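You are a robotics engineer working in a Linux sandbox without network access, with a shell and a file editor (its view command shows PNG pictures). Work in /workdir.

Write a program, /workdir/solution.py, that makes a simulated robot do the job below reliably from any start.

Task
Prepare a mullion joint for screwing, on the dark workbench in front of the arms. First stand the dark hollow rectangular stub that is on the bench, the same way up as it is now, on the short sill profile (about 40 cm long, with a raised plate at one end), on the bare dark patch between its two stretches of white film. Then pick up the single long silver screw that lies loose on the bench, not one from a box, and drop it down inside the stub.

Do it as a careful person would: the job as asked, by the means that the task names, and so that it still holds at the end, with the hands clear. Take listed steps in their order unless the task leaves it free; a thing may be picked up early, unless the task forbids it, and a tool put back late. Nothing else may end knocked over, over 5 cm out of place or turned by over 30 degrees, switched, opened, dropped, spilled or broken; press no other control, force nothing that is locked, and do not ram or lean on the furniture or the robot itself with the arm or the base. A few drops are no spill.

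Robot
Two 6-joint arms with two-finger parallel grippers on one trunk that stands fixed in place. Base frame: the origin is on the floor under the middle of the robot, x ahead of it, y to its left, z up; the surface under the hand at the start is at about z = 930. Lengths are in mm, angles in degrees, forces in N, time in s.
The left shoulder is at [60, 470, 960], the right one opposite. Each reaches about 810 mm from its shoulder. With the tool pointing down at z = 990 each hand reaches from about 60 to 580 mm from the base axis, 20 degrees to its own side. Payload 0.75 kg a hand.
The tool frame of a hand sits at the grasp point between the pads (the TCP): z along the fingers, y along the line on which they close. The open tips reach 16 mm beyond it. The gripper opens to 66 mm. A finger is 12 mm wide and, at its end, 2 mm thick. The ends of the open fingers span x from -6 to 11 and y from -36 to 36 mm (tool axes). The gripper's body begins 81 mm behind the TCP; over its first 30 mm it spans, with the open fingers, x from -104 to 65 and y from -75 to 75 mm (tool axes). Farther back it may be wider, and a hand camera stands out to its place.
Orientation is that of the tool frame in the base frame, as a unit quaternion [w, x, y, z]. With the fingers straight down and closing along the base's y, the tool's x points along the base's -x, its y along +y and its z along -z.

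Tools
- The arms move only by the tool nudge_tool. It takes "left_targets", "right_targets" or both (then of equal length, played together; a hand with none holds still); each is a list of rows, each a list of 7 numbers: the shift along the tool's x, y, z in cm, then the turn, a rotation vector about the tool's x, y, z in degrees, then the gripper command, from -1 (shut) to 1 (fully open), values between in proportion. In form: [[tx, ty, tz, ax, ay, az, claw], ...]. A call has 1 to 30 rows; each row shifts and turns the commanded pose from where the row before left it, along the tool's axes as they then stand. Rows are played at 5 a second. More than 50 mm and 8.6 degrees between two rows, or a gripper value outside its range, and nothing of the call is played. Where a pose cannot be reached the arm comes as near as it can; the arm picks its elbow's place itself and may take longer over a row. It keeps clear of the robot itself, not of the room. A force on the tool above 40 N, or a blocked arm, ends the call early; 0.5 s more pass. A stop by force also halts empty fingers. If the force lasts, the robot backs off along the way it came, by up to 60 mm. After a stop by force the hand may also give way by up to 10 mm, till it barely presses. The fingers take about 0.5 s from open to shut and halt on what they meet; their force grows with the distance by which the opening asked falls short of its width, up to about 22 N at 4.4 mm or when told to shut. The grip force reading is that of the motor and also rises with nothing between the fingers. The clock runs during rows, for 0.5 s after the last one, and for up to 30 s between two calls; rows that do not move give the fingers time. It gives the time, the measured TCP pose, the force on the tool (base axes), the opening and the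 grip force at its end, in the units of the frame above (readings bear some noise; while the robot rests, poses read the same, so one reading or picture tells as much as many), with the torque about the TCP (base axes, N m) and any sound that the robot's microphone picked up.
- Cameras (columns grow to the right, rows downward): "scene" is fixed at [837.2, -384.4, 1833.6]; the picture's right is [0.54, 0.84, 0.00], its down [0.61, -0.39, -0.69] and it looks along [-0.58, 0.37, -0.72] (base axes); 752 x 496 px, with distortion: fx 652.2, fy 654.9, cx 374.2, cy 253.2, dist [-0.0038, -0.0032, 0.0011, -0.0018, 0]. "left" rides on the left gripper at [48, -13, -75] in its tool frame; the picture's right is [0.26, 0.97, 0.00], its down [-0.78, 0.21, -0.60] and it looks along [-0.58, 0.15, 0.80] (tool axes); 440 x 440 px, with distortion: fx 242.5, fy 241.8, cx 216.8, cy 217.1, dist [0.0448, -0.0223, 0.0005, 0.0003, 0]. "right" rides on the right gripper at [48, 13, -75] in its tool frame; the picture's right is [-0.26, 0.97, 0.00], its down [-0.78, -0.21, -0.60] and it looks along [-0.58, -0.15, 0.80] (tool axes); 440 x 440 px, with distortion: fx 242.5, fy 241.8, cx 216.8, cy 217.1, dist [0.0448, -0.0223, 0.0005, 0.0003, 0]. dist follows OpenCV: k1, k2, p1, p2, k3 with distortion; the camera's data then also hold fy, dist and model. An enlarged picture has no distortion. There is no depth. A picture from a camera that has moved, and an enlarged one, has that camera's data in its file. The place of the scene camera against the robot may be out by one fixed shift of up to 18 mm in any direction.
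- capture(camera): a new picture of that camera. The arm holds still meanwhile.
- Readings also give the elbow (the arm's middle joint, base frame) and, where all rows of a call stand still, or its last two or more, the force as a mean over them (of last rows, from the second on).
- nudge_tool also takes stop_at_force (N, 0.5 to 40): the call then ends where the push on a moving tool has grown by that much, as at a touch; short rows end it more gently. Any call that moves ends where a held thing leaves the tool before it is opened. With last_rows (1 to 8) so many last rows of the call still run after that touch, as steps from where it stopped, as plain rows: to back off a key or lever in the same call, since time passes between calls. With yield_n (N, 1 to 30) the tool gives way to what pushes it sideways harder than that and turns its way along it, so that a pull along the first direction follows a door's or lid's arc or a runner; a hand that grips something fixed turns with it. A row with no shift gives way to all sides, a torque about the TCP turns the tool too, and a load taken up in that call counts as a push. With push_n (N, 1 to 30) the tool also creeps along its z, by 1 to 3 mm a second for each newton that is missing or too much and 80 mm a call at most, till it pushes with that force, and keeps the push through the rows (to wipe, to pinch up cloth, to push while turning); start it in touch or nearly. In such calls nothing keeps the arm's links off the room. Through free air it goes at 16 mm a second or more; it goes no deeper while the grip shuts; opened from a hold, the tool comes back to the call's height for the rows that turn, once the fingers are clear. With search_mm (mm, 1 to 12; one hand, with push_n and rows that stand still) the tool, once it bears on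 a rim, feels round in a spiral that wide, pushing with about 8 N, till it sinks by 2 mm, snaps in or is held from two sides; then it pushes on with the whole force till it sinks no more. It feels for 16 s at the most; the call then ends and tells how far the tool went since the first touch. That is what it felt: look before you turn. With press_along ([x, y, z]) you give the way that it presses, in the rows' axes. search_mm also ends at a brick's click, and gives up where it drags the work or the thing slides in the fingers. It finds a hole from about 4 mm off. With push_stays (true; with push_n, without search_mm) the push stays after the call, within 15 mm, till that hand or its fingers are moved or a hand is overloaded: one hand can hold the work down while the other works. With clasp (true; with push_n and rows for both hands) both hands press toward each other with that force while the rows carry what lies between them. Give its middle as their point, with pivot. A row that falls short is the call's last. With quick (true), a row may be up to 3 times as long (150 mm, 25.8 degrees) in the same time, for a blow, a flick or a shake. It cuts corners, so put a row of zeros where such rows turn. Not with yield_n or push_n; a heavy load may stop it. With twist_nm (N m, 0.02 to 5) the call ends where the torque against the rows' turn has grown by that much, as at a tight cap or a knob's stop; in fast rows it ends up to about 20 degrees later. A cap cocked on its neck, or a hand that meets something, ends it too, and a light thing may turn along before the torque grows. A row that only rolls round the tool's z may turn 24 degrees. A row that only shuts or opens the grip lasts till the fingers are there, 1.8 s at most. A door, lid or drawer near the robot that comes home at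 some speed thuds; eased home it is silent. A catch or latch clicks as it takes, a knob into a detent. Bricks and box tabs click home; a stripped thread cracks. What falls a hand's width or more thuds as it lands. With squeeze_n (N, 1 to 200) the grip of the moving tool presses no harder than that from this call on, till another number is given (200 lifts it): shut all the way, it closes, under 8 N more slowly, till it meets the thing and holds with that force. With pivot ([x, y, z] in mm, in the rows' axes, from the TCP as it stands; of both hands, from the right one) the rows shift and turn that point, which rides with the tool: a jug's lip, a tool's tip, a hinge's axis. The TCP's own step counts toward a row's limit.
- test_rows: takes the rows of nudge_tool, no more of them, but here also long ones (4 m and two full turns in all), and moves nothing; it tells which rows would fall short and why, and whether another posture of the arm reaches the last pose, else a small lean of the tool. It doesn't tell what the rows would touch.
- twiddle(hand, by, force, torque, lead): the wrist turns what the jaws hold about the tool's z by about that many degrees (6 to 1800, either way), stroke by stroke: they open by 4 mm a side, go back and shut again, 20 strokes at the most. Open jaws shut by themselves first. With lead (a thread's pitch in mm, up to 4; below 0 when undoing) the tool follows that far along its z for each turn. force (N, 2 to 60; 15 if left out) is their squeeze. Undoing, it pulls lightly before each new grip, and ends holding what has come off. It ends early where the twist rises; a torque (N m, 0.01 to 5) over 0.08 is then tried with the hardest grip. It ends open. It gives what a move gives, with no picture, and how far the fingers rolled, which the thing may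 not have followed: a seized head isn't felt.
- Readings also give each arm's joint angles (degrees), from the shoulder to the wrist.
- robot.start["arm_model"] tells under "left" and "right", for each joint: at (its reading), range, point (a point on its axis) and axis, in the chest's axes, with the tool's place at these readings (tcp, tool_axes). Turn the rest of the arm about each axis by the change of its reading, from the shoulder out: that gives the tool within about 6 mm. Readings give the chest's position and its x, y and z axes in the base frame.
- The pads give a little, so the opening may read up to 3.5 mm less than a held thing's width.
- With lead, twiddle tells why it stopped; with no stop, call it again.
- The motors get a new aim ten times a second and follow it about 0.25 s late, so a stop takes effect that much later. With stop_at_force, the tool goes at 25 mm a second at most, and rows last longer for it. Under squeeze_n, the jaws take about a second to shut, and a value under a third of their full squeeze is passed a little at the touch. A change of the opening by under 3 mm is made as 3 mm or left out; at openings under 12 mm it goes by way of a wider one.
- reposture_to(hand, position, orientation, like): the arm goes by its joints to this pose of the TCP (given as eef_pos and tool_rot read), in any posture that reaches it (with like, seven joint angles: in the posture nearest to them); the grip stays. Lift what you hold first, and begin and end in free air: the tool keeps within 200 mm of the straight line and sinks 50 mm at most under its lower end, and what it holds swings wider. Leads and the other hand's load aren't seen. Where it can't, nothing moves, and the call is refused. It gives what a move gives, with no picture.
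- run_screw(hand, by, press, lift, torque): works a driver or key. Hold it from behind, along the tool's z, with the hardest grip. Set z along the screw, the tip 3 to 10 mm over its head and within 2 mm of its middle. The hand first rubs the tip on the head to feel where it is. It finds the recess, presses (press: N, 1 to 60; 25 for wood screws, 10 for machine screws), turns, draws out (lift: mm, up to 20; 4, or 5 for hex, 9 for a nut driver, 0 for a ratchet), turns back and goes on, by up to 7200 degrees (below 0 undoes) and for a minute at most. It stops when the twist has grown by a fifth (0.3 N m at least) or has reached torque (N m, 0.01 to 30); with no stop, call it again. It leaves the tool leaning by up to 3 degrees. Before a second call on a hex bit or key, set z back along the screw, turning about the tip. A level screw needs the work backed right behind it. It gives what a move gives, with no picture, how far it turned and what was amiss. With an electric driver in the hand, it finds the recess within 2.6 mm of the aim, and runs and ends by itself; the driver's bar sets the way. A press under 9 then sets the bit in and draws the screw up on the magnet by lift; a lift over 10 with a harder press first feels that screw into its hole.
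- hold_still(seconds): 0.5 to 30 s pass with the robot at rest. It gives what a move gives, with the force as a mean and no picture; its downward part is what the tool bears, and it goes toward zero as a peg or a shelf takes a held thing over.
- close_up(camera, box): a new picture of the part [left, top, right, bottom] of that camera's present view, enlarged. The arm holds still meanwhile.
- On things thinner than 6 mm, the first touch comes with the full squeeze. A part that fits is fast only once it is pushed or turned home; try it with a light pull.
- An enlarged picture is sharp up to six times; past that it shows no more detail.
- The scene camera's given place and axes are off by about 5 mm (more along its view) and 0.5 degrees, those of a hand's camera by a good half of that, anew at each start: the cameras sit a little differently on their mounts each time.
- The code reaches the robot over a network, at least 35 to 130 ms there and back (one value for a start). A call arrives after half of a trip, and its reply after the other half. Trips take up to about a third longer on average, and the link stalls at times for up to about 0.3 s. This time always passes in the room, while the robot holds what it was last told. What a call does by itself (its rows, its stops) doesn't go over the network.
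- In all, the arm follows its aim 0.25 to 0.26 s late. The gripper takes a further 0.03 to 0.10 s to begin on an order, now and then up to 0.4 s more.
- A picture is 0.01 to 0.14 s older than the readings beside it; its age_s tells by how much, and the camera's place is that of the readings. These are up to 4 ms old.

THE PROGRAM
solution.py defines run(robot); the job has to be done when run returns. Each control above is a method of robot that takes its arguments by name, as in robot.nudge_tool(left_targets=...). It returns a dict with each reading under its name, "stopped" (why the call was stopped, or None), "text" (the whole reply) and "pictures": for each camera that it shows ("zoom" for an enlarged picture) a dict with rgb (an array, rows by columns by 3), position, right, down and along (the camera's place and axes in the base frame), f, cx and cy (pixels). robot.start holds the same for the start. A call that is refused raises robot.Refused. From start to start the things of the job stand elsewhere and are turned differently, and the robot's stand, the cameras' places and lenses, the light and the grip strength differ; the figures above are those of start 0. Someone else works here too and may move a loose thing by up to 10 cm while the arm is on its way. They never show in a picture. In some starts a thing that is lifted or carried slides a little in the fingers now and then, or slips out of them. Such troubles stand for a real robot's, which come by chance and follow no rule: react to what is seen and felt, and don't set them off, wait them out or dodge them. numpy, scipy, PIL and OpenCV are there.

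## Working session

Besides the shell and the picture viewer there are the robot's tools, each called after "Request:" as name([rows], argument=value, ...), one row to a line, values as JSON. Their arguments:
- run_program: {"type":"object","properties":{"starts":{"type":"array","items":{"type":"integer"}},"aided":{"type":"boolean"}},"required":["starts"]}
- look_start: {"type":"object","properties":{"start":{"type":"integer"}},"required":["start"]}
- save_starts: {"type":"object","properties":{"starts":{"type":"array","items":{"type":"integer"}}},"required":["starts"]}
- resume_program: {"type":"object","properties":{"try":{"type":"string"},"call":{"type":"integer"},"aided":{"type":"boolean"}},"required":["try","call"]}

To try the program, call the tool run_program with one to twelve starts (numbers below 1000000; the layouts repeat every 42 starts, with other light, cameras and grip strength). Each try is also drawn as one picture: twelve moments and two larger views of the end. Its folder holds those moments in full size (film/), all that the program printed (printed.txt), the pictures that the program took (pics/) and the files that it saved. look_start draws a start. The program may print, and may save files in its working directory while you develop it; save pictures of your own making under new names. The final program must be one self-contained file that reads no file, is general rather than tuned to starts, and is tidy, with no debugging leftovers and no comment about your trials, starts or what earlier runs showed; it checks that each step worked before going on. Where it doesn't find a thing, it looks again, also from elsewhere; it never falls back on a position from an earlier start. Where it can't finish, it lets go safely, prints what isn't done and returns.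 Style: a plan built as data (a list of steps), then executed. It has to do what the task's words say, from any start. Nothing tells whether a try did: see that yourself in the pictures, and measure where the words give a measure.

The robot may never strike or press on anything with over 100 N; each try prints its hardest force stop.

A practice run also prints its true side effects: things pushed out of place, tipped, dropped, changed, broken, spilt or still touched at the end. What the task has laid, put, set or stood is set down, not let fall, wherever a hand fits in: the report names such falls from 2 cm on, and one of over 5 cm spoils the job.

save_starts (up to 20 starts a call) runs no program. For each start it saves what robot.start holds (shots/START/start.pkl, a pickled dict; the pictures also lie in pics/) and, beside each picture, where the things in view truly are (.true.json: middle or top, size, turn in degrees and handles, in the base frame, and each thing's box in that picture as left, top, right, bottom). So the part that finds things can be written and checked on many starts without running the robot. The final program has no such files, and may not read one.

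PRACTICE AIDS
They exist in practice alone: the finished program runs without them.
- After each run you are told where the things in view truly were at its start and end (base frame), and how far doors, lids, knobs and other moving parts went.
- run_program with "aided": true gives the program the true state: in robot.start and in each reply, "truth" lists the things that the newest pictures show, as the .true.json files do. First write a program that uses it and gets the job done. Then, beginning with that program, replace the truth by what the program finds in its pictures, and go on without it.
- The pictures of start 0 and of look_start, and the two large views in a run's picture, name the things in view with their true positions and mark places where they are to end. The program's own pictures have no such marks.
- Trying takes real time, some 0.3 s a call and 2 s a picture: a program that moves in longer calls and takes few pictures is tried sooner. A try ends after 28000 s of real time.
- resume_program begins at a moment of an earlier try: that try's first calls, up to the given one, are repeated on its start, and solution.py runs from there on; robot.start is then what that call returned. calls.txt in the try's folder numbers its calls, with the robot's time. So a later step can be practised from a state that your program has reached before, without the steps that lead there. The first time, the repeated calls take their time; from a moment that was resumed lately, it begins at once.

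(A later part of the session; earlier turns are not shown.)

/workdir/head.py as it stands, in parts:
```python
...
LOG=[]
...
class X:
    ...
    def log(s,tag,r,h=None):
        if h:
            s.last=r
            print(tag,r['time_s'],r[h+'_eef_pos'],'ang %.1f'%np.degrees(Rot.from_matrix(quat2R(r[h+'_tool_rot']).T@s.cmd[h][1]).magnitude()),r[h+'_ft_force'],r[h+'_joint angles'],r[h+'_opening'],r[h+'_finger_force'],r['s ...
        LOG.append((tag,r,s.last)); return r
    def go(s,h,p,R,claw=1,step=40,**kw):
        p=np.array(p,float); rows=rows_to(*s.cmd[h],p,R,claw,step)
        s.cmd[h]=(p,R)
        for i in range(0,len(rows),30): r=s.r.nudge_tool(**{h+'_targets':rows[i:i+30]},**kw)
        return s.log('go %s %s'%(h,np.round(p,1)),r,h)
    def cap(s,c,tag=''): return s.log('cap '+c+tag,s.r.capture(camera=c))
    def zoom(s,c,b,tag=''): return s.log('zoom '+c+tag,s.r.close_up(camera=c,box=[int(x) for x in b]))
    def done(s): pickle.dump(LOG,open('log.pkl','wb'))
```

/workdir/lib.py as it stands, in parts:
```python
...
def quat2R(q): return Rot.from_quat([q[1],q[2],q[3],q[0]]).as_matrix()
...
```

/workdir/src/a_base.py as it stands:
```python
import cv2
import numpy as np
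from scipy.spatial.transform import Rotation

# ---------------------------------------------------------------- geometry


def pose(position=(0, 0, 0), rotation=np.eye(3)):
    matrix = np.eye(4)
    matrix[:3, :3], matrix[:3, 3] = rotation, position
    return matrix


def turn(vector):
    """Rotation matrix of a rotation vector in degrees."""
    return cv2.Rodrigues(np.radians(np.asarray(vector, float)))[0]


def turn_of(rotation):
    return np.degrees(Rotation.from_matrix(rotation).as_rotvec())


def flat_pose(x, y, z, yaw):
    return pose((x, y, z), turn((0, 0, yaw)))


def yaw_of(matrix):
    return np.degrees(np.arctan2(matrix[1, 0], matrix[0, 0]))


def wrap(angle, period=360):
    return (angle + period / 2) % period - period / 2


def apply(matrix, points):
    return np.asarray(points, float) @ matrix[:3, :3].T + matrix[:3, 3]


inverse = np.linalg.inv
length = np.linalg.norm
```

```bash
cd /workdir; cat > src/b_view.py <<'E'

# ---------------------------------------------------------------- pictures


def camera_pose(picture):
    axes = np.array([picture["right"], picture["down"], picture["along"]], float).T
    return pose(picture["position"], Rotation.from_matrix(axes).as_matrix())


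def lookup(image, uv):
    """Bilinear samples of an image at an array of pixels; 0 outside it."""
    grid = np.clip(uv, -9999, 9999).astype(np.float32)
    if grid.ndim == 2:
        return lookup(image, grid[None])[0]
    return cv2.remap(image, grid[..., 0], grid[..., 1], cv2.INTER_LINEAR)


class View:
    """An undistorted picture, where it was taken from, and which pixels are usable."""

    def __init__(self, picture, where=None):
        self.focal = np.array([picture["f"], picture.get("fy", picture["f"])], float)
        self.centre = np.array([picture["cx"], picture["cy"]], float)
        self.pose = camera_pose(picture) if where is None else where
        self.rgb = np.ascontiguousarray(picture["rgb"], np.float32)
        self.clear = np.ones(self.rgb.shape[:2], np.float32)
        if picture.get("dist") is not None:
            lens = np.diag([*self.focal, 1.0])
            lens[:2, 2] = self.centre
            maps = cv2.initUndistortRectifyMap(lens, np.array(picture["dist"], float), None, lens,
                                               self.rgb.shape[1::-1], cv2.CV_32FC1)
            self.rgb = cv2.remap(self.rgb, *maps, cv2.INTER_CUBIC, borderMode=cv2.BORDER_REPLICATE)
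            self.clear = cv2.remap(self.clear, *maps, cv2.INTER_NEAREST)
        self.gray = cv2.GaussianBlur(self.rgb.mean(axis=2), (0, 0), 0.6)

    def project(self, points):
        local = (np.asarray(points, float) - self.pose[:3, 3]) @ self.pose[:3, :3]
        return local[..., :2] / np.maximum(local[..., 2:], 1e-3) * self.focal + self.centre

    def sees(self, points):
        return lookup(self.clear, self.project(points)) > 0.99

    def hide(self, points, margin=4):
        """Marks the outline of a convex thing as unusable."""
        hull = cv2.convexHull(np.clip(self.project(points), -9999, 9999).astype(np.int32))
        cv2.fillConvexPoly(self.clear, hull, 0)
        cv2.polylines(self.clear, [hull], True, 0, 2 * margin + 1)

    def from_above(self, box, z, step, image=None):
        """The level plane at z inside box (x0, y0, x1, y1): columns along x, rows along y."""
        x, y = np.meshgrid(np.arange(box[0], box[2], step), np.arange(box[1], box[3], step))
        uv = self.project(np.stack([x, y, np.full(x.shape, z)], axis=-1))
        return lookup(self.gray if image is None else image, uv), lookup(self.clear, uv) > 0.99


class Outline:
    """Points along a thing's straight edges.

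    A line is (start, end, across, width). With a width it is a bright stripe; with none
    it is a step that gets brighter in the direction `across`.
    """

    def __init__(self, lines, spacing):
        rows = []
        for number, (start, end, across, width) in enumerate(lines):
            start, end = np.array(start, float), np.array(end, float)
            count = max(2, round(length(end - start) / spacing))
            for share in (np.arange(count) + 0.5) / count:
                rows.append([*(start + share * (end - start)),
                             *((end - start) / length(end - start)), *across, width, number])
        rows = np.array(rows)
        self.points, self.along, self.across = rows[:, 0:3], rows[:, 3:6], rows[:, 6:9]
        self.width, self.line = rows[:, 9], rows[:, 10].astype(int)

    def measure(self, view, where, reach):
        """Per point: pixel, image normal, distance to the edge found, and its contrast."""
        uv = view.project(apply(where, self.points))
        along = view.project(apply(where, self.points + 0.5 * self.along)) - uv
        across = 2 * (view.project(apply(where, self.points + 0.5 * self.across)) - uv)
        normal = along[:, ::-1] * (1, -1) / (length(along, axis=1, keepdims=True) + 1e-9)
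        scale = np.sum(across * normal, axis=1)
        normal *= np.where(scale < 0, -1, 1)[:, None]
        half = np.where(self.width > 0, np.maximum(np.abs(scale) * self.width / 2, 1.1), 0)[:, None]
        offsets = np.arange(-reach, reach + 0.01, 0.25)

        def profile(image, shift):
            return lookup(image, uv[:, None] + (offsets + shift)[..., None] * normal[:, None])

        rise = np.maximum(profile(view.gray, 1 - half) - profile(view.gray, -1 - half), 0)
        fall = np.maximum(profile(view.gray, half - 1) - profile(view.gray, half + 1), 0)
        response = np.where(half > 0, np.sqrt(rise * fall), rise)
        usable = np.minimum(profile(view.clear, -1 - half), profile(view.clear, half + 1)) > 0.99
        best = np.argmax(response * usable * (1 - 0.5 * (offsets / reach) ** 2), axis=1)
        contrast = np.where(usable[:, len(offsets) // 2], response[np.arange(len(uv)), best], np.nan)
        return uv, normal, offsets[best], contrast

    def fit(self, view, place, spread, reaches, start=None):
        """Adjusts the numbers of place(numbers) -> pose, with priors `spread`, to the picture."""
        spread = np.asarray(spread, float)
        numbers = np.zeros(len(spread)) if start is None else np.array(start, float)
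        for reach in reaches:
            uv, normal, offset, contrast = self.measure(view, place(numbers), reach)
            contrast = np.nan_to_num(contrast)
            if np.count_nonzero(contrast) < 12:
                break
            weight = np.minimum(contrast / np.median(contrast[contrast > 0]), 1) ** 2
            moved = [view.project(apply(place(numbers + 0.01 * unit), self.points))
                     for unit in np.eye(len(spread))]
            slope = np.sum((np.array(moved) - uv) * normal, axis=2).T / 0.01
            change = np.zeros(len(spread))
            for scale in (reach, 0.5 * reach, 0.25 * reach):
                trust = weight / (1 + ((offset - slope @ change) / scale) ** 2) ** 2 / (0.1 + scale ** 2)
                change = np.linalg.solve((slope.T * trust) @ slope + np.diag(spread ** -2),
                                         (slope.T * trust) @ offset - numbers / spread ** 2)
            numbers = numbers + change
        return numbers

    def agreement(self, view, where, least_contrast):
        """Per point: whether it is in view, and whether its edge lies where it should."""
        _, _, offset, contrast = self.measure(view, where, 3)
        return ~np.isnan(contrast), (np.abs(offset) <= 1) & (np.nan_to_num(contrast) > least_contrast)
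E
cat > fing.py <<'E'
exec(open('src/a_base.py').read()+open('src/b_view.py').read())
import pickle
from scipy.optimize import least_squares
from lib import quat2R
V=[]
for s in range(60):
    d=pickle.load(open(f'shots/{s}/start.pkl','rb'))
    for h,sg in(('left',-1),('right',1)):
        p=d['pictures'][h]; T=pose(d[h+'_eef_pos'],quat2R(d[h+'_tool_rot']))
        m=inverse(T)@camera_pose(p); m[:3,3]=(48,13*sg,-75)
        v=View(p,m); v.gray=40*np.log(np.maximum(v.gray,0)+10); V.append(v)
# params: tip x+, x-, tip z, E2 end x, E3 start y, E3 end x,y ; dy of inner face
def lines(g,w=33):
    xp,xm,x2,y3,x3,y3b,xp3=g; L=[]
    for s in(1,-1):
        L+=[((xp-1,s*w,16),(xm+1,s*w,16),(0,-s,1),0),
            ((xm,s*w,16),(x2,s*w,-20),(-1,-s*.5,0),0),
            ((xp3,s*(w+y3),16),(x3,s*(w+y3b),-10),(1,0,0.3),0)]
    return L
g=np.array([5,-5,-14,2,14,9,5.]); sh=np.zeros((len(V),3))
for it in range(6):
    o=Outline(lines(g),1.5); obs=[]
    for i,v in enumerate(V):
        sh[i]=o.fit(v,lambda n:pose(-n),[4,4,4],[20,16,12,8,5,3,2,2] if it<4 else [6,3,2,2],sh[i])
        uv,n,off,c=o.measure(v,pose(-sh[i]),8 if it<2 else 3); obs.append((uv+n*off[:,None],np.nan_to_num(c)>6))
    def res(x):
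        L=lines(x[:7]); S=x[7:].reshape(-1,3); A=np.array([l[0] for l in L],float);B=np.array([l[1] for l in L],float); out=[]
        for i,v in enumerate(V):
            a=v.project(A-S[i])[o.line]; b=v.project(B-S[i])[o.line]; t=(b-a)/length(b-a,axis=1,keepdims=True); q=obs[i][0]-a
            out.append((q[:,0]*t[:,1]-q[:,1]*t[:,0])*obs[i][1])
        return np.r_[np.concatenate(out),S.mean(0)*300,(x[:7]-g)*0.5]
    from scipy.sparse import lil_matrix
    N=len(o.points); sp=lil_matrix((N*len(V)+10,7+3*len(V))); sp[:,:7]=1
    for i in range(len(V)): sp[i*N:(i+1)*N,7+3*i:10+3*i]=1
    # mean handled by dense solve on reduced set
    x=np.r_[g,sh.ravel()]
    for k in range(3):
        r=res(x); J=np.zeros((len(r),len(x)))
        for j in range(7): e=np.zeros(len(x)); e[j]=.01; J[:,j]=(res(x+e)-r)/.01
        for j in range(3):
            e=np.zeros(len(x)); e[7+j::3]=.01; dd=(res(x+e)-r)/.01
            for i in range(len(V)): J[i*N:(i+1)*N,7+3*i+j]=dd[i*N:(i+1)*N]; J[N*len(V)+j,7+3*i+j]=300/len(V)
        w=1/(1+(r/1.0)**2); w[-10:]=1
        x=x-np.linalg.solve((J.T*w)@J+1e-3*np.eye(len(x)),(J.T*w)@r)
    g=x[:7]; sh=x[7:].reshape(-1,3); r=res(x)[:-10].reshape(len(V),N)
    print(np.round(g,2),sh.std(0).round(2),[np.median(np.abs(r[:,o.line==k])).round(2) for k in range(6)])
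o=Outline(lines(g),1.5)
print(np.round([o.agreement(v,pose(-s),6)[1].mean() for v,s in zip(V,sh)],2))
print(sh.round(1)[:20].tolist()); print(np.abs(sh).max(0))
pickle.dump((g,sh),open('fing.pkl','wb'))
E
python3 fing.py
```

```text
[ 5.   -1.2  -8.48  0.63 13.89 10.97  8.24] [2.29 1.82 2.87] [np.float64(1.02), np.float64(0.4), np.float64(0.28), np.float64(1.11), np.float64(0.36), np.float64(0.29)]
[ 5.   -1.22 -8.33  0.87 13.84 10.93  8.17] [2.34 1.86 3.02] [np.float64(1.02), np.float64(0.38), np.float64(0.25), np.float64(1.01), np.float64(0.35), np.float64(0.25)]
[ 5.   -1.24 -8.29  0.83 13.87 10.81  8.18] [2.34 1.86 3.01] [np.float64(0.94), np.float64(0.33), np.float64(0.24), np.float64(0.83), np.float64(0.29), np.float64(0.23)]
[ 5.   -1.24 -8.28  0.83 13.88 10.77  8.18] [2.35 1.86 3.02] [np.float64(0.92), np.float64(0.32), np.float64(0.24), np.float64(0.82), np.float64(0.29), np.float64(0.23)]
[ 5.   -1.25 -8.28  0.81 13.89 10.76  8.19] [2.35 1.86 3.02] [np.float64(0.91), np.float64(0.32), np.float64(0.23), np.float64(0.83), np.float64(0.29), np.float64(0.23)]
[ 5.   -1.24 -8.28  0.82 13.89 10.76  8.18] [2.35 1.86 3.01] [np.float64(0.91), np.float64(0.33), np.float64(0.24), np.float64(0.85), np.float64(0.29), np.float64(0.23)]
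[0.64 0.89 0.77 0.79 0.87 0.92 0.8  0.79 0.88 0.7  0.76 0.91 0.7  0.91
 0.85 0.9  0.9  0.95 0.76 0.85 0.75 0.91 0.88 0.85 0.79 0.85 0.95 0.9
 0.8  0.6  0.82 0.91 0.76 0.95 0.85 0.95 0.63 0.82 0.72 0.71 0.89 0.82
 0.91 0.87 0.93 0.84 0.92 0.89 0.79 0.91 0.87 0.92 0.67 0.95 0.78 0.8
 0.67 0.73 0.61 0.77 0.73 0.85 0.66 0.82 0.87 0.77 0.88 0.91 0.75 0.68
 0.75 0.8  0.65 0.98 0.89 0.82 0.76 0.9  0.8  0.82 0.83 0.88 0.58 0.87
 0.68 0.95 0.88 0.84 0.93 0.92 0.79 0.9  0.92 0.62 0.73 0.82 0.64 0.83
 0.87 0.85 0.87 0.87 0.79 0.79 0.83 0.9  0.87 0.9  0.84 0.91 0.87 0.96
 0.68 0.85 0.5  0.85 0.84 0.91 0.86 0.93]
[[-2.3, 4.1, 8.2], [2.5, -0.0, -0.1], [0.9, -0.8, -4.7], [1.1, 1.6, -1.3], [3.2, -0.4, -4.3], [3.4, -1.2, 1.3], [-1.9, -0.6, 2.5], [-0.8, -0.2, 0.1], [-1.8, 1.1, 4.7], [0.4, -1.1, 0.2], [3.9, 0.7, -4.0], [0.0, -4.1, -2.0], [-1.8, -2.7, 0.1], [3.1, 0.3, -3.9], [-1.2, -0.0, 1.6], [2.4, 0.6, -2.8], [-1.2, -0.3, -2.4], [-2.1, -0.2, -0.2], [-3.9, 1.2, 4.3], [1.5, 0.1, -1.5]]
[4.89844642 6.51001984 9.51231928]
```

```bash
cd /workdir; cat > fing2.py <<'E'
src=open('fing.py').read()
exec(src[:src.index('g=np.array')])
g,sh=pickle.load(open('fing.pkl','rb'))
# average pictures in the finger's inner plane
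out=[]
for par in(0,1):
  row=[]
  for sg in(-1,1):
    x,z=np.meshgrid(np.arange(-25,25,.1),np.arange(22,-20,-.1)); acc=[]
    for v,s in list(zip(V,sh))[par::2]:
        acc.append(lookup(v.gray,v.project(np.stack([x,x*0+33*sg,z],-1)-s)))
    m=np.median(acc,0); m=np.clip((m-m.min())/(m.max()-m.min())*255,0,255).astype(np.uint8)
    from lib import grid
    row.append(grid(np.dstack([m]*3),.1,5))
  out.append(np.hstack(row))
cv2.imwrite('v/a.png',np.vstack(out))
E
python3 fing2.py
```

```text
(no output)
```

View /workdir/v/a.png

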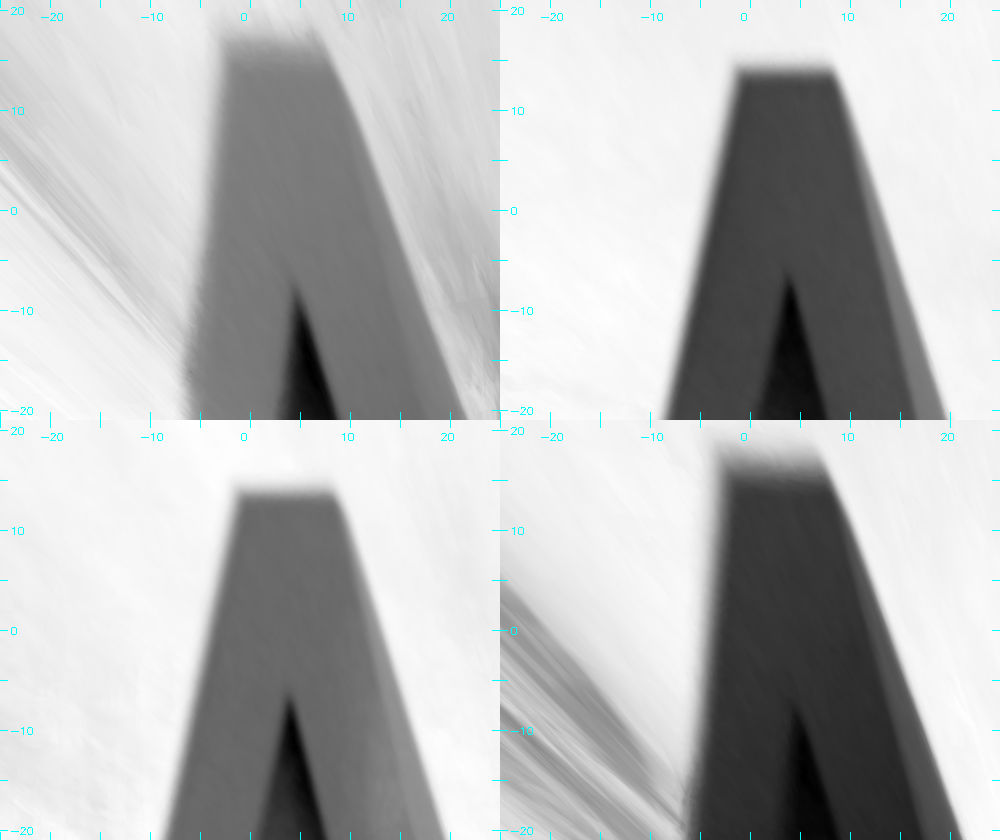

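```bash
cd /workdir; python3 - <<'E'
s=open('fing.py').read()
a=s.index('def lines'); b=s.index('for it in')
s=s[:a]+'''def lines(g,w=33):
    xm,x2,y3,x3,y3b,dy,zt,y2=g; L=[]
    for s in(1,-1):
        L+=[((xm+8.5,s*(w+dy),zt),(xm+1,s*(w+dy),zt),(0,-s,1),0),
            ((xm,s*(w+dy),zt),(x2,s*(w+y2),-20),(-1,-s*.5,0),0),
            ((xm+10,s*(w+y3),zt),(x3,s*(w+y3b),-10),(1,0,0.3),0)]
    return L
g=np.array([-1.2,-8.3,1,14,10.7,0,16,0.]); sh=pickle.load(open('fing.pkl','rb'))[1]
'''+s[b:]
s=s.replace('x[:7]','x[:8]').replace('x[7:]','x[8:]').replace('range(7)','range(8)').replace('7+j::3','8+j::3').replace('7+3*i','8+3*i').replace('w[-10:]','w[-11:]').replace('[:-10]','[:-11]').replace('fing.pkl\',\'wb','fing3.pkl\',\'wb').replace('if it<4','if it<0').replace('8 if it<2','4 if it<2')
s=s[:s.index('    from scipy.sparse')]+'    N=len(o.points)\n'+s[s.index('    # mean'):]
open('fing3.py','w').write(s)
E
python3 fing3.py | sed 's/np.float64//g'
```

```text
[ -3.65 -16.7    3.66  12.25  16.17   1.27  19.2    4.54] [2.53 1.82 3.26] [(0.25), (0.16), (0.24), (0.26), (0.16), (0.24)]
[ -4.52 -18.99   4.73  11.83  17.73   1.84  20.87   5.74] [2.59 1.9  3.36] [(0.26), (0.17), (0.25), (0.28), (0.17), (0.24)]
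[ -4.77 -19.51   5.06  11.72  18.12   2.02  21.32   6.01] [2.59 1.92 3.34] [(0.25), (0.2), (0.25), (0.25), (0.19), (0.23)]
[ -4.85 -19.66   5.17  11.68  18.24   2.08  21.49   6.09] [2.6  1.93 3.33] [(0.23), (0.21), (0.25), (0.26), (0.2), (0.23)]
[ -4.87 -19.71   5.2   11.68  18.25   2.1   21.53   6.13] [2.6  1.93 3.33] [(0.25), (0.19), (0.25), (0.26), (0.2), (0.24)]
[ -4.88 -19.73   5.2   11.67  18.29   2.1   21.54   6.14] [2.6  1.93 3.33] [(0.25), (0.19), (0.25), (0.26), (0.2), (0.24)]
[0.78 1.   0.84 0.99 0.93 0.94 0.85 1.   0.91 0.91 0.86 0.99 0.78 0.99
 0.96 1.   0.96 0.98 0.8  0.85 0.95 1.   0.94 0.87 0.87 1.   0.94 0.99
 0.82 0.77 0.94 1.   0.88 0.99 0.9  0.94 0.67 1.   0.78 0.84 0.87 0.98
 0.97 0.97 0.97 1.   0.94 1.   0.91 0.97 0.96 1.   0.75 1.   0.82 0.84
 0.72 0.78 0.74 0.83 0.86 0.97 0.67 0.93 0.88 0.85 0.97 1.   0.94 0.78
 0.78 0.84 0.74 1.   0.96 0.99 0.86 0.97 0.94 0.99 0.95 0.98 0.69 1.
 0.85 1.   0.96 0.98 0.96 0.94 0.87 1.   0.93 0.72 0.78 0.97 0.8  1.
 0.96 1.   0.96 1.   0.89 0.82 0.89 0.97 0.98 0.97 0.97 0.99 0.9  0.99
 0.84 0.88 0.67 1.   0.96 0.97 0.88 0.95]
[[-2.6, 3.3, 9.1], [2.7, 1.2, 0.1], [0.7, -1.9, -4.3], [1.2, 3.2, -1.6], [3.5, -1.8, -4.8], [3.7, 0.0, 1.3], [-1.8, -2.4, 1.7], [-0.9, 1.2, -0.0], [-2.1, -0.1, 5.4], [0.7, 0.3, -0.5], [4.3, -0.5, -4.5], [0.1, -3.2, -2.4], [-1.7, -4.6, -1.0], [3.4, 1.6, -4.3], [-1.4, -1.3, 1.9], [2.6, 2.0, -3.1], [-1.4, -1.6, -2.3], [-2.3, 1.1, -0.2], [-4.2, -0.1, 4.4], [1.5, 1.3, -1.4]]
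[ 5.48270926  5.80907155 10.3195702 ]
```

```bash
cd /workdir; python3 - <<'E'
s=open('fing3.py').read()
s=s.replace('S.mean(0)*300,','S[0::2].mean(0)*300,S[1::2].mean(0)*300,').replace('J[N*len(V)+j,8+3*i+j]=300/len(V)','J[N*len(V)+j+3*(i%2),8+3*i+j]=600/len(V)').replace('w[-11:]','w[-14:]').replace('[:-11]','[:-14]')
open('fing3.py','w').write(s)
E
python3 fing3.py | sed 's/np.float64//g'
```

```text
[ -3.12 -15.81   2.94  12.46  15.44   0.91  18.22   4.09] [2.5 1.8 3.2] [(0.27), (0.17), (0.24), (0.27), (0.16), (0.27)]
[ -2.97 -16.3    2.7   12.45  15.58   0.8   17.95   4.37] [2.5  1.8  3.22] [(0.27), (0.18), (0.23), (0.28), (0.17), (0.28)]
[ -2.97 -16.33   2.7   12.48  15.5    0.8   17.94   4.39] [2.5  1.8  3.22] [(0.29), (0.2), (0.18), (0.27), (0.18), (0.24)]
[ -2.96 -16.31   2.7   12.48  15.47   0.79  17.93   4.39] [2.5  1.8  3.22] [(0.29), (0.2), (0.19), (0.27), (0.19), (0.25)]
[ -2.96 -16.33   2.69  12.48  15.48   0.79  17.92   4.39] [2.5  1.8  3.22] [(0.31), (0.2), (0.19), (0.25), (0.18), (0.25)]
[ -2.94 -16.28   2.68  12.5   15.42   0.78  17.88   4.37] [2.5  1.79 3.2 ] [(0.28), (0.2), (0.2), (0.25), (0.19), (0.25)]
[0.75 1.   0.86 0.99 0.92 0.94 0.85 1.   0.92 0.88 0.84 0.99 0.75 0.98
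 0.95 1.   0.97 0.96 0.78 0.86 0.93 1.   0.93 0.89 0.88 1.   0.94 0.99
 0.82 0.77 0.94 1.   0.86 0.99 0.9  0.93 0.72 1.   0.79 0.86 0.88 0.97
 0.96 0.95 0.96 1.   0.95 1.   0.88 0.94 0.97 1.   0.74 1.   0.82 0.85
 0.73 0.79 0.58 0.87 0.79 0.97 0.67 0.93 0.88 0.86 0.99 1.   0.93 0.78
 0.77 0.87 0.73 1.   0.93 0.99 0.84 0.96 0.94 0.99 0.95 0.99 0.67 1.
 0.83 1.   0.94 0.99 0.95 0.94 0.84 0.99 0.95 0.69 0.82 0.98 0.76 1.
 0.95 1.   0.96 1.   0.89 0.82 0.9  0.95 0.99 0.98 0.95 0.99 0.92 0.99
 0.81 0.91 0.68 1.   0.94 0.96 0.9  0.94]
[[-2.5, 3.7, 9.0], [2.6, 0.7, 0.0], [0.6, -1.3, -3.9], [1.1, 2.6, -1.6], [3.4, -1.2, -4.5], [3.5, -0.5, 1.2], [-1.7, -1.8, 1.7], [-0.9, 0.6, -0.2], [-2.0, 0.4, 5.3], [0.7, -0.2, -0.6], [4.1, -0.0, -4.2], [0.1, -3.5, -2.4], [-1.6, -4.0, -0.9], [3.3, 1.0, -4.3], [-1.4, -0.7, 2.1], [2.5, 1.4, -3.1], [-1.3, -1.0, -2.1], [-2.2, 0.5, -0.4], [-4.1, 0.4, 4.4], [1.5, 0.8, -1.6]]
[5.25593162 6.08897965 9.39338304]
```

```bash
cd /workdir; cat > src/c_find.py <<'E'

# ---------------------------------------------------------------- the things of the job

BENCH = 930.0
SILL_TOP = BENCH + 45
STUB_SIZE = np.array([116.0, 53.0, 50.0])
PATCH_HALF = (59.5, 48.0)


def stripe(x0, y0, x1, y1, width):
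    return (x0, y0, 0), (x1, y1, 0), (0, 1, 0) if y0 == y1 else (1, 0, 0), width


def step_edge(x0, y0, x1, y1, brighter):
    return (x0, y0, 0), (x1, y1, 0), (*brighter, 0), 0


# The stub's bright cut face; x runs along it from the middle.
RIM_LINES = [stripe(-51, -10, -51, 10, 2.3), stripe(47.2, -9, 47.2, 9, 2.3),
             stripe(56.6, -26, 56.6, 26, 2.8)] + [
    line for s in (1, -1) for line in (
        stripe(-57, 25.3 * s, 49, 25.3 * s, 2.3), stripe(-57, 15 * s, -57, 23 * s, 2.0),
        stripe(-51, 18 * s, -51, 23 * s, 2.3), stripe(47.2, 18 * s, 47.2, 23 * s, 2.3))]
RIM = Outline(RIM_LINES, 2.0)

# The two stretches of film; x runs from the middle of the bare patch toward the plate.
FILM_SPANS = ((-321.0, -PATCH_HALF[0]), (PATCH_HALF[0], 97.0))
FILM = Outline(
    [step_edge(x, -46, x, 46, (side, 0)) for x, side in
     ((FILM_SPANS[0][0], 1), (-PATCH_HALF[0], -1), (PATCH_HALF[0], 1))]
    + [step_edge(x0 + 2, PATCH_HALF[1] * s, x1 - 2, PATCH_HALF[1] * s, (0, -s))
       for x0, x1 in FILM_SPANS for s in (1, -1)], 4.0)


def blur(image, sigma):
    return cv2.GaussianBlur(image, (0, 0), sigma)


def turned(template, yaw):
    """A square template, drawn along x, as it lies at that yaw in a view from above."""
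    middle = (template.shape[0] - 1) / 2
    return cv2.warpAffine(template, cv2.getRotationMatrix2D((middle, middle), -yaw, 1), template.shape)


def peaks(score, yaw, box, step, count, apart):
    """The highest places of a score map, as (x, y, yaw, score)."""
    score, found = score.copy(), []
    for _ in range(count):
        row, column = np.unravel_index(np.argmax(score), score.shape)
        if score[row, column] <= 0:
            break
        found.append((box[0] + column * step, box[1] + row * step, yaw[row, column], score[row, column]))
        cv2.circle(score, (int(column), int(row)), int(apart / step), 0, -1)
    return found


def best_turns(feature, template, yaws):
    scores = np.array([cv2.filter2D(feature, -1, turned(template, yaw), borderType=cv2.BORDER_CONSTANT)
                       for yaw in yaws])
    return scores.max(axis=0), np.asarray(yaws)[scores.argmax(axis=0)]


def stub_guesses(view, box, z):
    step = 2.0
    thin = cv2.morphologyEx(view.gray, cv2.MORPH_TOPHAT, np.ones((2 * int(
        1.5 + 4 * view.focal[0] / max(view.pose[2, 3] - z, 60)) + 1,) * 2, np.uint8))
    fine, clear = view.from_above(box, z, step / 2, np.clip(thin / 70, 0, 1))
    feature = cv2.resize(fine * clear, None, fx=0.5, fy=0.5, interpolation=cv2.INTER_AREA)
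    template = np.zeros((81, 81), np.float32)
    for x, y, _ in np.vstack([RIM.points, -RIM.points]):
        template[round(40 + y / step), round(40 + x / step)] = 1
    score, yaw = best_turns(feature, blur(template, 1.2) - blur(template, 4), range(0, 180, 6))
    return [(x, y, angle + flip) for x, y, angle, _ in peaks(score, yaw, box, step, 4, 20)
            for flip in (0, 180)]


def sill_guesses(view, box, z):
    step = 6.0
    fine, clear = view.from_above(box, z, step / 2)
    if not clear.any():
        return []
    usual = np.median(fine[clear]) + 1
    feature = cv2.resize(np.clip(fine / usual - 1, 0, 0.7) * clear - 0.3 * clear, None,
                         fx=0.5, fy=0.5, interpolation=cv2.INTER_AREA).astype(np.float32)
    x, y = np.meshgrid(*[(np.arange(121) - 60) * step] * 2)
    within = np.abs(y) < PATCH_HALF[1]
    template = -0.6 * ((np.abs(y) < PATCH_HALF[1] + 30) & (x > -350) & (x < 125))
    template[within & (np.abs(x) < PATCH_HALF[0])] = -1.5
    for (x0, x1), weight in zip(FILM_SPANS, (1, 2.5)):
        template[within & (x > x0) & (x < x1)] = weight
    score, yaw = best_turns(feature, template.astype(np.float32), range(0, 360, 5))
    return [guess[:3] for guess in peaks(score, yaw, box, step, 3, 25)]


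class Sighting:
    """A thing's level pose, and the correction of the camera's pose that makes it level."""

    def __init__(self, where, correction, seen, share):
        self.pose, self.correction, self.seen, self.share = where, correction, seen, share


def sight(view, outline, guesses, z, tilt, height):
    """Fits an outline from each guess; `tilt` and `height` say how unsure the camera is."""
    eye = view.pose[:3, 3]

    def skew(numbers):
        return pose(eye + (0, 0, numbers[5]), turn((*numbers[3:5], 0))) @ pose(-eye)

    best, most = None, 0
    for x, y, yaw in guesses:
        def level(numbers):
            return flat_pose(x + numbers[0], y + numbers[1], z, yaw + numbers[2])

        def place(numbers):
            return skew(numbers) @ level(numbers)

        pixel = view.focal[0] / length(eye - (x, y, z))
        for first in (14, 6):
            reaches = [max(2.0, first * pixel * 0.75 ** k) for k in range(9)] + [2, 2]
            numbers = outline.fit(view, place, (40, 40, 8, tilt, tilt, height), reaches)
            seen, agrees = outline.agreement(view, place(numbers), 12)
            worth = 2 * agrees.sum() - 0.5 * seen.sum()
            if worth > most:
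                best = Sighting(level(numbers), inverse(skew(numbers)), seen, agrees.sum() / seen.sum())
                most = worth
    return best
E
cat > t1.py <<'E'
exec(''.join(open('src/'+f).read() for f in('a_base.py','b_view.py','c_find.py')))
import pickle,json,time
for s in range(60):
    d=pickle.load(open(f'shots/{s}/start.pkl','rb')); v=View(d['pictures']['scene'])
    g={x['name']:x for x in json.load(open(f'shots/{s}/pics/000_scene.true.json'))['things']}
    t0=time.time(); box=(180,-450,800,550)
    a=sight(v,RIM,stub_guesses(v,box,980),980,0.5,8); t1=time.time()
    b=sight(v,FILM,sill_guesses(v,(250,-500,900,600),975),975,0.5,8); t2=time.time()
    st=g['grey mullion stub']; si=g['sill profile top']['top']
    def f(a,c,yaw):
        if a is None: return 'none'
        p=inverse(a.correction)@a.pose
        return '%5.0f %5.0f %4.0f yaw %6.1f seen %.2f share %.2f'%(p[0,3]-c[0],p[1,3]-c[1],p[2,3]-a.pose[2,3],wrap(yaw_of(a.pose)-yaw),a.seen.mean(),a.share)
    print(s,f(a,st['centre'],st['yaw']),'|',f(b,np.array(si)+[0,21.5,0],90),'%.1f %.1f'%(t1-t0,t2-t1))
E
python3 t1.py
```

```text
0    10   -11    9 yaw    0.4 seen 1.00 share 0.99 |     1    -1   -6 yaw    0.3 seen 1.00 share 1.00 1.0 0.5
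1    15   -12    4 yaw    0.5 seen 1.00 share 0.95 |     4    -8   -7 yaw    0.4 seen 1.00 share 0.97 0.8 0.4
2    20    -8    4 yaw    0.1 seen 1.00 share 0.97 |    15     5   -6 yaw   -0.2 seen 0.62 share 0.95 0.6 0.3
3    -1    -3   17 yaw   -0.7 seen 1.00 share 0.96 |    -1    11    5 yaw    0.1 seen 1.00 share 0.97 0.6 0.3
4     6   -15   11 yaw   -0.1 seen 1.00 share 0.98 |     0   -18    2 yaw    0.1 seen 1.00 share 1.00 0.6 0.3
5    -3   -16    5 yaw    0.1 seen 1.00 share 0.86 |     1    -4   -4 yaw    0.1 seen 1.00 share 0.91 0.6 0.3
6    18     8    9 yaw   -0.4 seen 1.00 share 0.99 |    10    10   -3 yaw   -0.6 seen 1.00 share 0.98 0.6 0.3
7    -9   -23    9 yaw    0.4 seen 1.00 share 0.96 |    -6   -12   -3 yaw    0.1 seen 1.00 share 0.97 0.6 0.3
8     8   -24   11 yaw    0.7 seen 1.00 share 0.98 |     1   -23   -1 yaw    0.1 seen 1.00 share 0.98 0.6 0.3
9     8    -4   11 yaw   -0.2 seen 1.00 share 0.99 |    -2     1    2 yaw   -0.3 seen 0.57 share 1.00 0.6 0.3
10     1     2   26 yaw    0.4 seen 1.00 share 0.96 |     3    13   15 yaw    0.1 seen 1.00 share 0.98 0.6 0.3
11     1    -5   11 yaw    0.5 seen 1.00 share 0.99 |    25   161  -12 yaw   -9.8 seen 1.00 share 0.32 0.6 0.3
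12     9     2    1 yaw   -0.4 seen 1.00 share 0.96 |     2    -5   -6 yaw   -0.3 seen 1.00 share 1.00 0.6 0.3
13     9   -11    5 yaw   -0.7 seen 1.00 share 0.93 |     3     0   -8 yaw   -0.6 seen 1.00 share 0.98 0.5 0.3
14     1    15    8 yaw    0.5 seen 1.00 share 0.99 |    -5     3   -8 yaw    0.4 seen 1.00 share 0.98 0.5 0.3
15    18    -0   21 yaw    0.3 seen 1.00 share 1.00 |    11     2   10 yaw    0.0 seen 1.00 share 1.00 0.5 0.3
16    18    -3    1 yaw   -0.6 seen 1.00 share 0.99 |     5     6  -12 yaw   -0.5 seen 1.00 share 0.98 0.5 0.3
17    12    14    9 yaw    0.3 seen 1.00 share 0.99 |     6    11   -5 yaw    0.1 seen 1.00 share 0.97 0.5 0.3
18     1   -17   16 yaw    0.0 seen 1.00 share 0.97 |   -10   -16    4 yaw   -0.1 seen 1.00 share 1.00 0.5 0.3
19   -14   -16   18 yaw    0.1 seen 1.00 share 0.99 |   -13    -8    6 yaw    0.1 seen 0.86 share 0.98 0.6 0.3
20    15     6   12 yaw   -0.1 seen 1.00 share 1.00 |    11    -2   -1 yaw    0.1 seen 1.00 share 0.97 0.5 0.3
21    16   -11   14 yaw   -0.2 seen 1.00 share 0.95 |    17    -1    3 yaw   -0.2 seen 1.00 share 0.96 0.5 0.3
22    11    -5   12 yaw   -0.7 seen 1.00 share 0.96 |     5     1    1 yaw   -0.1 seen 0.92 share 0.99 0.5 0.3
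23    14   -19    8 yaw   -0.2 seen 1.00 share 0.87 |    10    -1   -5 yaw   -0.6 seen 1.00 share 0.97 0.5 0.3
24     5     7   16 yaw    0.2 seen 1.00 share 0.96 |     1  -379    6 yaw -179.7 seen 1.00 share 0.81 0.5 0.3
25    17    -4    8 yaw    0.4 seen 1.00 share 0.99 |     8    -1   -3 yaw   -0.1 seen 1.00 share 0.99 0.5 0.3
26    12   -12   18 yaw   -0.1 seen 1.00 share 0.95 |     1    -9    7 yaw   -0.1 seen 1.00 share 0.97 0.5 0.3
27     6   -15   11 yaw   -0.5 seen 1.00 share 1.00 |     4    -7    1 yaw   -0.3 seen 0.82 share 0.97 0.5 0.3
28    -2     6   14 yaw    0.6 seen 1.00 share 0.98 |     1    -8    2 yaw    0.2 seen 1.00 share 0.94 0.6 0.3
29    15     8    2 yaw   -0.5 seen 1.00 share 0.95 |     6     2   -6 yaw   -0.2 seen 0.95 share 0.99 0.6 0.3
30    -0    13   18 yaw   -0.7 seen 1.00 share 0.90 |    -5     3   -1 yaw   -0.4 seen 1.00 share 0.97 0.5 0.3
31    10    -7   15 yaw   -0.0 seen 1.00 share 0.99 |     0    -4    5 yaw   -0.3 seen 0.64 share 0.99 0.5 0.3
32    14     2    9 yaw   -0.4 seen 1.00 share 1.00 |     7    -1   -2 yaw   -0.5 seen 1.00 share 1.00 0.5 0.2
33     6   -14    4 yaw   -0.3 seen 1.00 share 1.00 |    -3   -10   -6 yaw   -0.6 seen 1.00 share 0.97 0.5 0.3
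34     2    15    4 yaw    0.2 seen 1.00 share 0.99 |    -4    -0  -13 yaw    0.1 seen 1.00 share 0.96 0.5 0.3
35     3    10    2 yaw   -0.0 seen 1.00 share 0.96 |    -4     2   -8 yaw   -0.2 seen 1.00 share 0.98 0.5 0.3
36   -19     2    7 yaw    0.0 seen 1.00 share 1.00 |   -10     1   -1 yaw    0.5 seen 1.00 share 0.94 0.5 0.3
37     8     5   11 yaw    0.7 seen 1.00 share 0.99 |    -4    13    1 yaw    0.1 seen 1.00 share 0.98 0.5 0.3
38    16    -2   15 yaw   -0.2 seen 1.00 share 0.98 |    28   161    2 yaw   -0.5 seen 1.00 share 0.49 0.6 0.3
39    -7   -13   11 yaw    0.1 seen 1.00 share 0.99 |   -10    -2    0 yaw    0.3 seen 0.84 share 0.89 0.6 0.3
40    -3     7   20 yaw   -0.2 seen 1.00 share 0.99 |   -13     7    8 yaw    0.1 seen 1.00 share 1.00 0.6 0.3
41     7     1   18 yaw    0.1 seen 1.00 share 0.96 |     1    12    5 yaw   -0.1 seen 1.00 share 1.00 0.5 0.3
42    11    -6    7 yaw    0.5 seen 1.00 share 0.94 |     1     8   -3 yaw    0.5 seen 1.00 share 0.98 0.5 0.3
43    12    -1   15 yaw    0.1 seen 1.00 share 0.98 |     1     0    3 yaw    0.1 seen 1.00 share 0.99 0.6 0.3
44     6   -12   15 yaw    0.1 seen 1.00 share 0.98 |    33   158   -8 yaw  -10.0 seen 1.00 share 0.28 0.5 0.3
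45     4   -22    6 yaw   -0.6 seen 1.00 share 0.93 |     2    -3   -5 yaw    0.2 seen 1.00 share 0.97 0.5 0.3
46     9   -15    7 yaw    0.3 seen 1.00 share 0.99 |     3   -11   -2 yaw    0.5 seen 0.51 share 0.98 0.5 0.3
47    22    10    4 yaw    0.1 seen 1.00 share 1.00 |    20     2  -11 yaw   -0.1 seen 1.00 share 0.98 0.5 0.3
48    12     0    4 yaw   -0.3 seen 1.00 share 0.96 |     6    10   -9 yaw   -0.4 seen 1.00 share 0.99 0.5 0.3
49     4    -5   13 yaw    0.2 seen 1.00 share 0.93 |    -4     8    3 yaw    0.1 seen 0.99 share 0.98 0.5 0.3
50     8     3   12 yaw    0.7 seen 1.00 share 0.96 |    -2  -383   -3 yaw  179.9 seen 1.00 share 0.81 0.5 0.3
51    18   -12   -0 yaw    0.4 seen 1.00 share 0.98 |     9   -10   -8 yaw    0.1 seen 0.76 share 0.99 0.5 0.3
52    -5    -9    2 yaw    0.7 seen 1.00 share 0.96 |    -2     3  -10 yaw    0.5 seen 1.00 share 0.98 0.5 0.3
53    -8   -18   13 yaw    0.5 seen 1.00 share 1.00 |     1   147   -3 yaw    0.1 seen 1.00 share 0.54 0.5 0.3
54    10     4    0 yaw   -0.1 seen 1.00 share 0.95 |     5  -380  -10 yaw -179.9 seen 1.00 share 0.83 0.8 0.3
55     3    -1   17 yaw   -0.0 seen 1.00 share 0.99 |    -4     9    5 yaw    0.1 seen 1.00 share 0.97 0.5 0.3
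56     1     7    2 yaw    0.3 seen 1.00 share 0.99 |     0    -5   -8 yaw    0.2 seen 1.00 share 0.95 0.5 0.3
57    14   -11   13 yaw    0.3 seen 1.00 share 0.99 |     6     5    1 yaw    0.0 seen 1.00 share 1.00 0.5 0.3
58    -2    14   13 yaw   -0.6 seen 1.00 share 1.00 |   -16  -373    1 yaw  179.3 seen 1.00 share 0.84 0.5 0.3
59   -14    -8    9 yaw   -0.3 seen 1.00 share 0.98 |   -20     7   -7 yaw   -0.1 seen 1.00 share 0.96 0.5 0.3
```

```bash
cd /workdir; cat > src/d_kin.py <<'E'

# ---------------------------------------------------------------- the hand and its reach

DOWN = np.diag([-1.0, 1.0, -1.0])
TIP = 16.0

# The dark outline of the open fingers, as a hand's camera sees it.
FINGER_EDGES = Outline([line for s in (1, -1) for line in (
    ((5.5, 33.8 * s, 16.5), (-2.0, 33.8 * s, 16.5), (0, -s, 1), 0),
    ((-3.0, 33.8 * s, 16.5), (-16.3, 37.4 * s, -21.4), (-1, -0.5 * s, 0), 0),
    ((7.0, 35.7 * s, 16.5), (12.5, 48.4 * s, -11.4), (1, 0, 0.3), 0))], 1.5)


def facing(yaw, lean=0.0, roll=0.0):
    """Tool axes: fingers down, then rolled sideways and leant toward the heading `yaw`."""
    return turn((0, 0, yaw)) @ turn((0, -lean, 0)) @ turn((roll, 0, 0)) @ DOWN


def angles_of(rotation):
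    return Rotation.from_matrix(rotation @ DOWN).as_euler("ZYX", degrees=True) * (1, -1, 1)


def finger_points(opening, side):
    """Corners of one finger in the tool frame, from its tip to its slide."""
    sections = ((TIP + 1, -4, 8, 3), (-10, -13, 16, 14), (-32, -21, 24, 21), (-50, -27, 31, 24),
                (-72, -22, 22, 24))
    return np.array([(x, side * (opening / 2 + y), z)
                     for z, x0, x1, thick in sections for x in (x0, x1) for y in (0, thick)], float)


class Linkage:
    """The arm as a shoulder, an elbow and a wrist whose three axes meet."""

    def __init__(self, model, chest):
        points = np.array(model["point"], float)
        self.shoulder = points[1] + chest
        self.upper, self.fore = length(points[3] - points[1]), length(points[5] - points[3])
        self.hand = length(np.array(model["tcp"]) - points[5])

    def heading(self, point):
        return np.degrees(np.arctan2(point[1] - self.shoulder[1], point[0] - self.shoulder[0]))

    def posture(self, tool):
        """Spare reach in mm, and the forearm's roll, the wrist's bend and its roll in degrees."""
        wrist = tool[:3, 3] - self.hand * tool[:3, 2] - self.shoulder
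        span, out = length(wrist), length(wrist[:2])
        inside = (self.fore ** 2 + span ** 2 - self.upper ** 2) / (2 * self.fore * span)
        rise = np.arctan2(wrist[2], out) - np.arccos(np.clip(inside, -1, 1))
        side = np.array([-wrist[1], wrist[0], 0]) / out
        forearm = np.array([*(wrist[:2] / out * np.cos(rise)), np.sin(rise)])
        hinge = np.cross(forearm, tool[:3, 2])
        joints = (np.arctan2(np.cross(side, hinge) @ forearm, side @ hinge),
                  np.arctan2(length(hinge), forearm @ tool[:3, 2]),
                  np.arctan2(np.cross(hinge, tool[:3, 1]) @ tool[:3, 2], hinge @ tool[:3, 1]))
        return (self.upper + self.fore - span, *np.degrees(joints))
E
(cat src/a_base.py src/b_view.py src/c_find.py src/d_kin.py head.py; cat <<'E'
def run(robot):
    x=X(robot); s=robot.start
    g={t['name']:t for t in s['truth']}
    rng=np.random.default_rng(int(abs(s['pictures']['scene']['position'][0])*10))
    st=np.array(g['grey mullion stub']['centre']); goal=np.array(g['sill profile top']['top'])+[0,20,0]; sc=np.array(g['long screw']['centre'])
    home={'left':[300,470,1170],'right':[300,-470,1170]}
    x.go('right',home['right'],facing(0))
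    for h in('left','right'):
        K=Linkage(s['arm_model'][h],np.array(s['chest position']))
        def ok(p,R):
            sp,r4,b,r6=K.posture(pose(p,R)); return sp>8 and 15<b<120 and abs(r6)<130 and abs(r4)<100
        P=[]
        for tag,c,n in(('stub',st+[0,0,25],6),('sill',goal,3),('screw',sc,3)):
            Q=[]
            for k in range(300):
                yaw=K.heading(c)+rng.uniform(-1,1)*(80 if tag!='sill' else 25); lean=rng.choice([0,0,15,30,45]) if tag!='screw' else rng.choice([0,0,10,20,30])
                R=facing(yaw,lean); p=c-R[:,2]*rng.uniform(90,170)
                p[2]=max(p[2],1075)
                if ok(p,R): Q.append((tag,p,R,yaw))
                if len(Q)==n: break
            P+=sorted(Q,key=lambda q:q[3])
        if not P: continue
        x.go(h,x.cmd[h][0]*[1,1,0]+[0,0,1150],x.cmd[h][1]); x.cap(h,' first')
        for tag,p,R,yaw in P:
            r=x.go(h,p,R); print('   ',np.round(K.posture(pose(p,R)),1))
            x.go(h,p,R)
            x.cap(h,' '+tag)
            if tag=='screw':
                v=View(x.last and LOG[-1][1]['pictures'][h]); uv=np.clip(v.project(sc),100,339)
                x.zoom(h,[*(uv-100),*(uv+100)],' screw')
        x.go(h,x.cmd[h][0]*[1,1,0]+[0,0,1150],x.cmd[h][1])
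        x.go(h,home[h],facing(0))
    v=View(s['pictures']['scene']); uv=np.clip(v.project(sc),[120,80],[631,415])
    x.zoom('scene',[*(uv-[120,80]),*(uv+[120,80])],' screw')
    x.done()
E
) > solution.py
```

```text
(no output)
```

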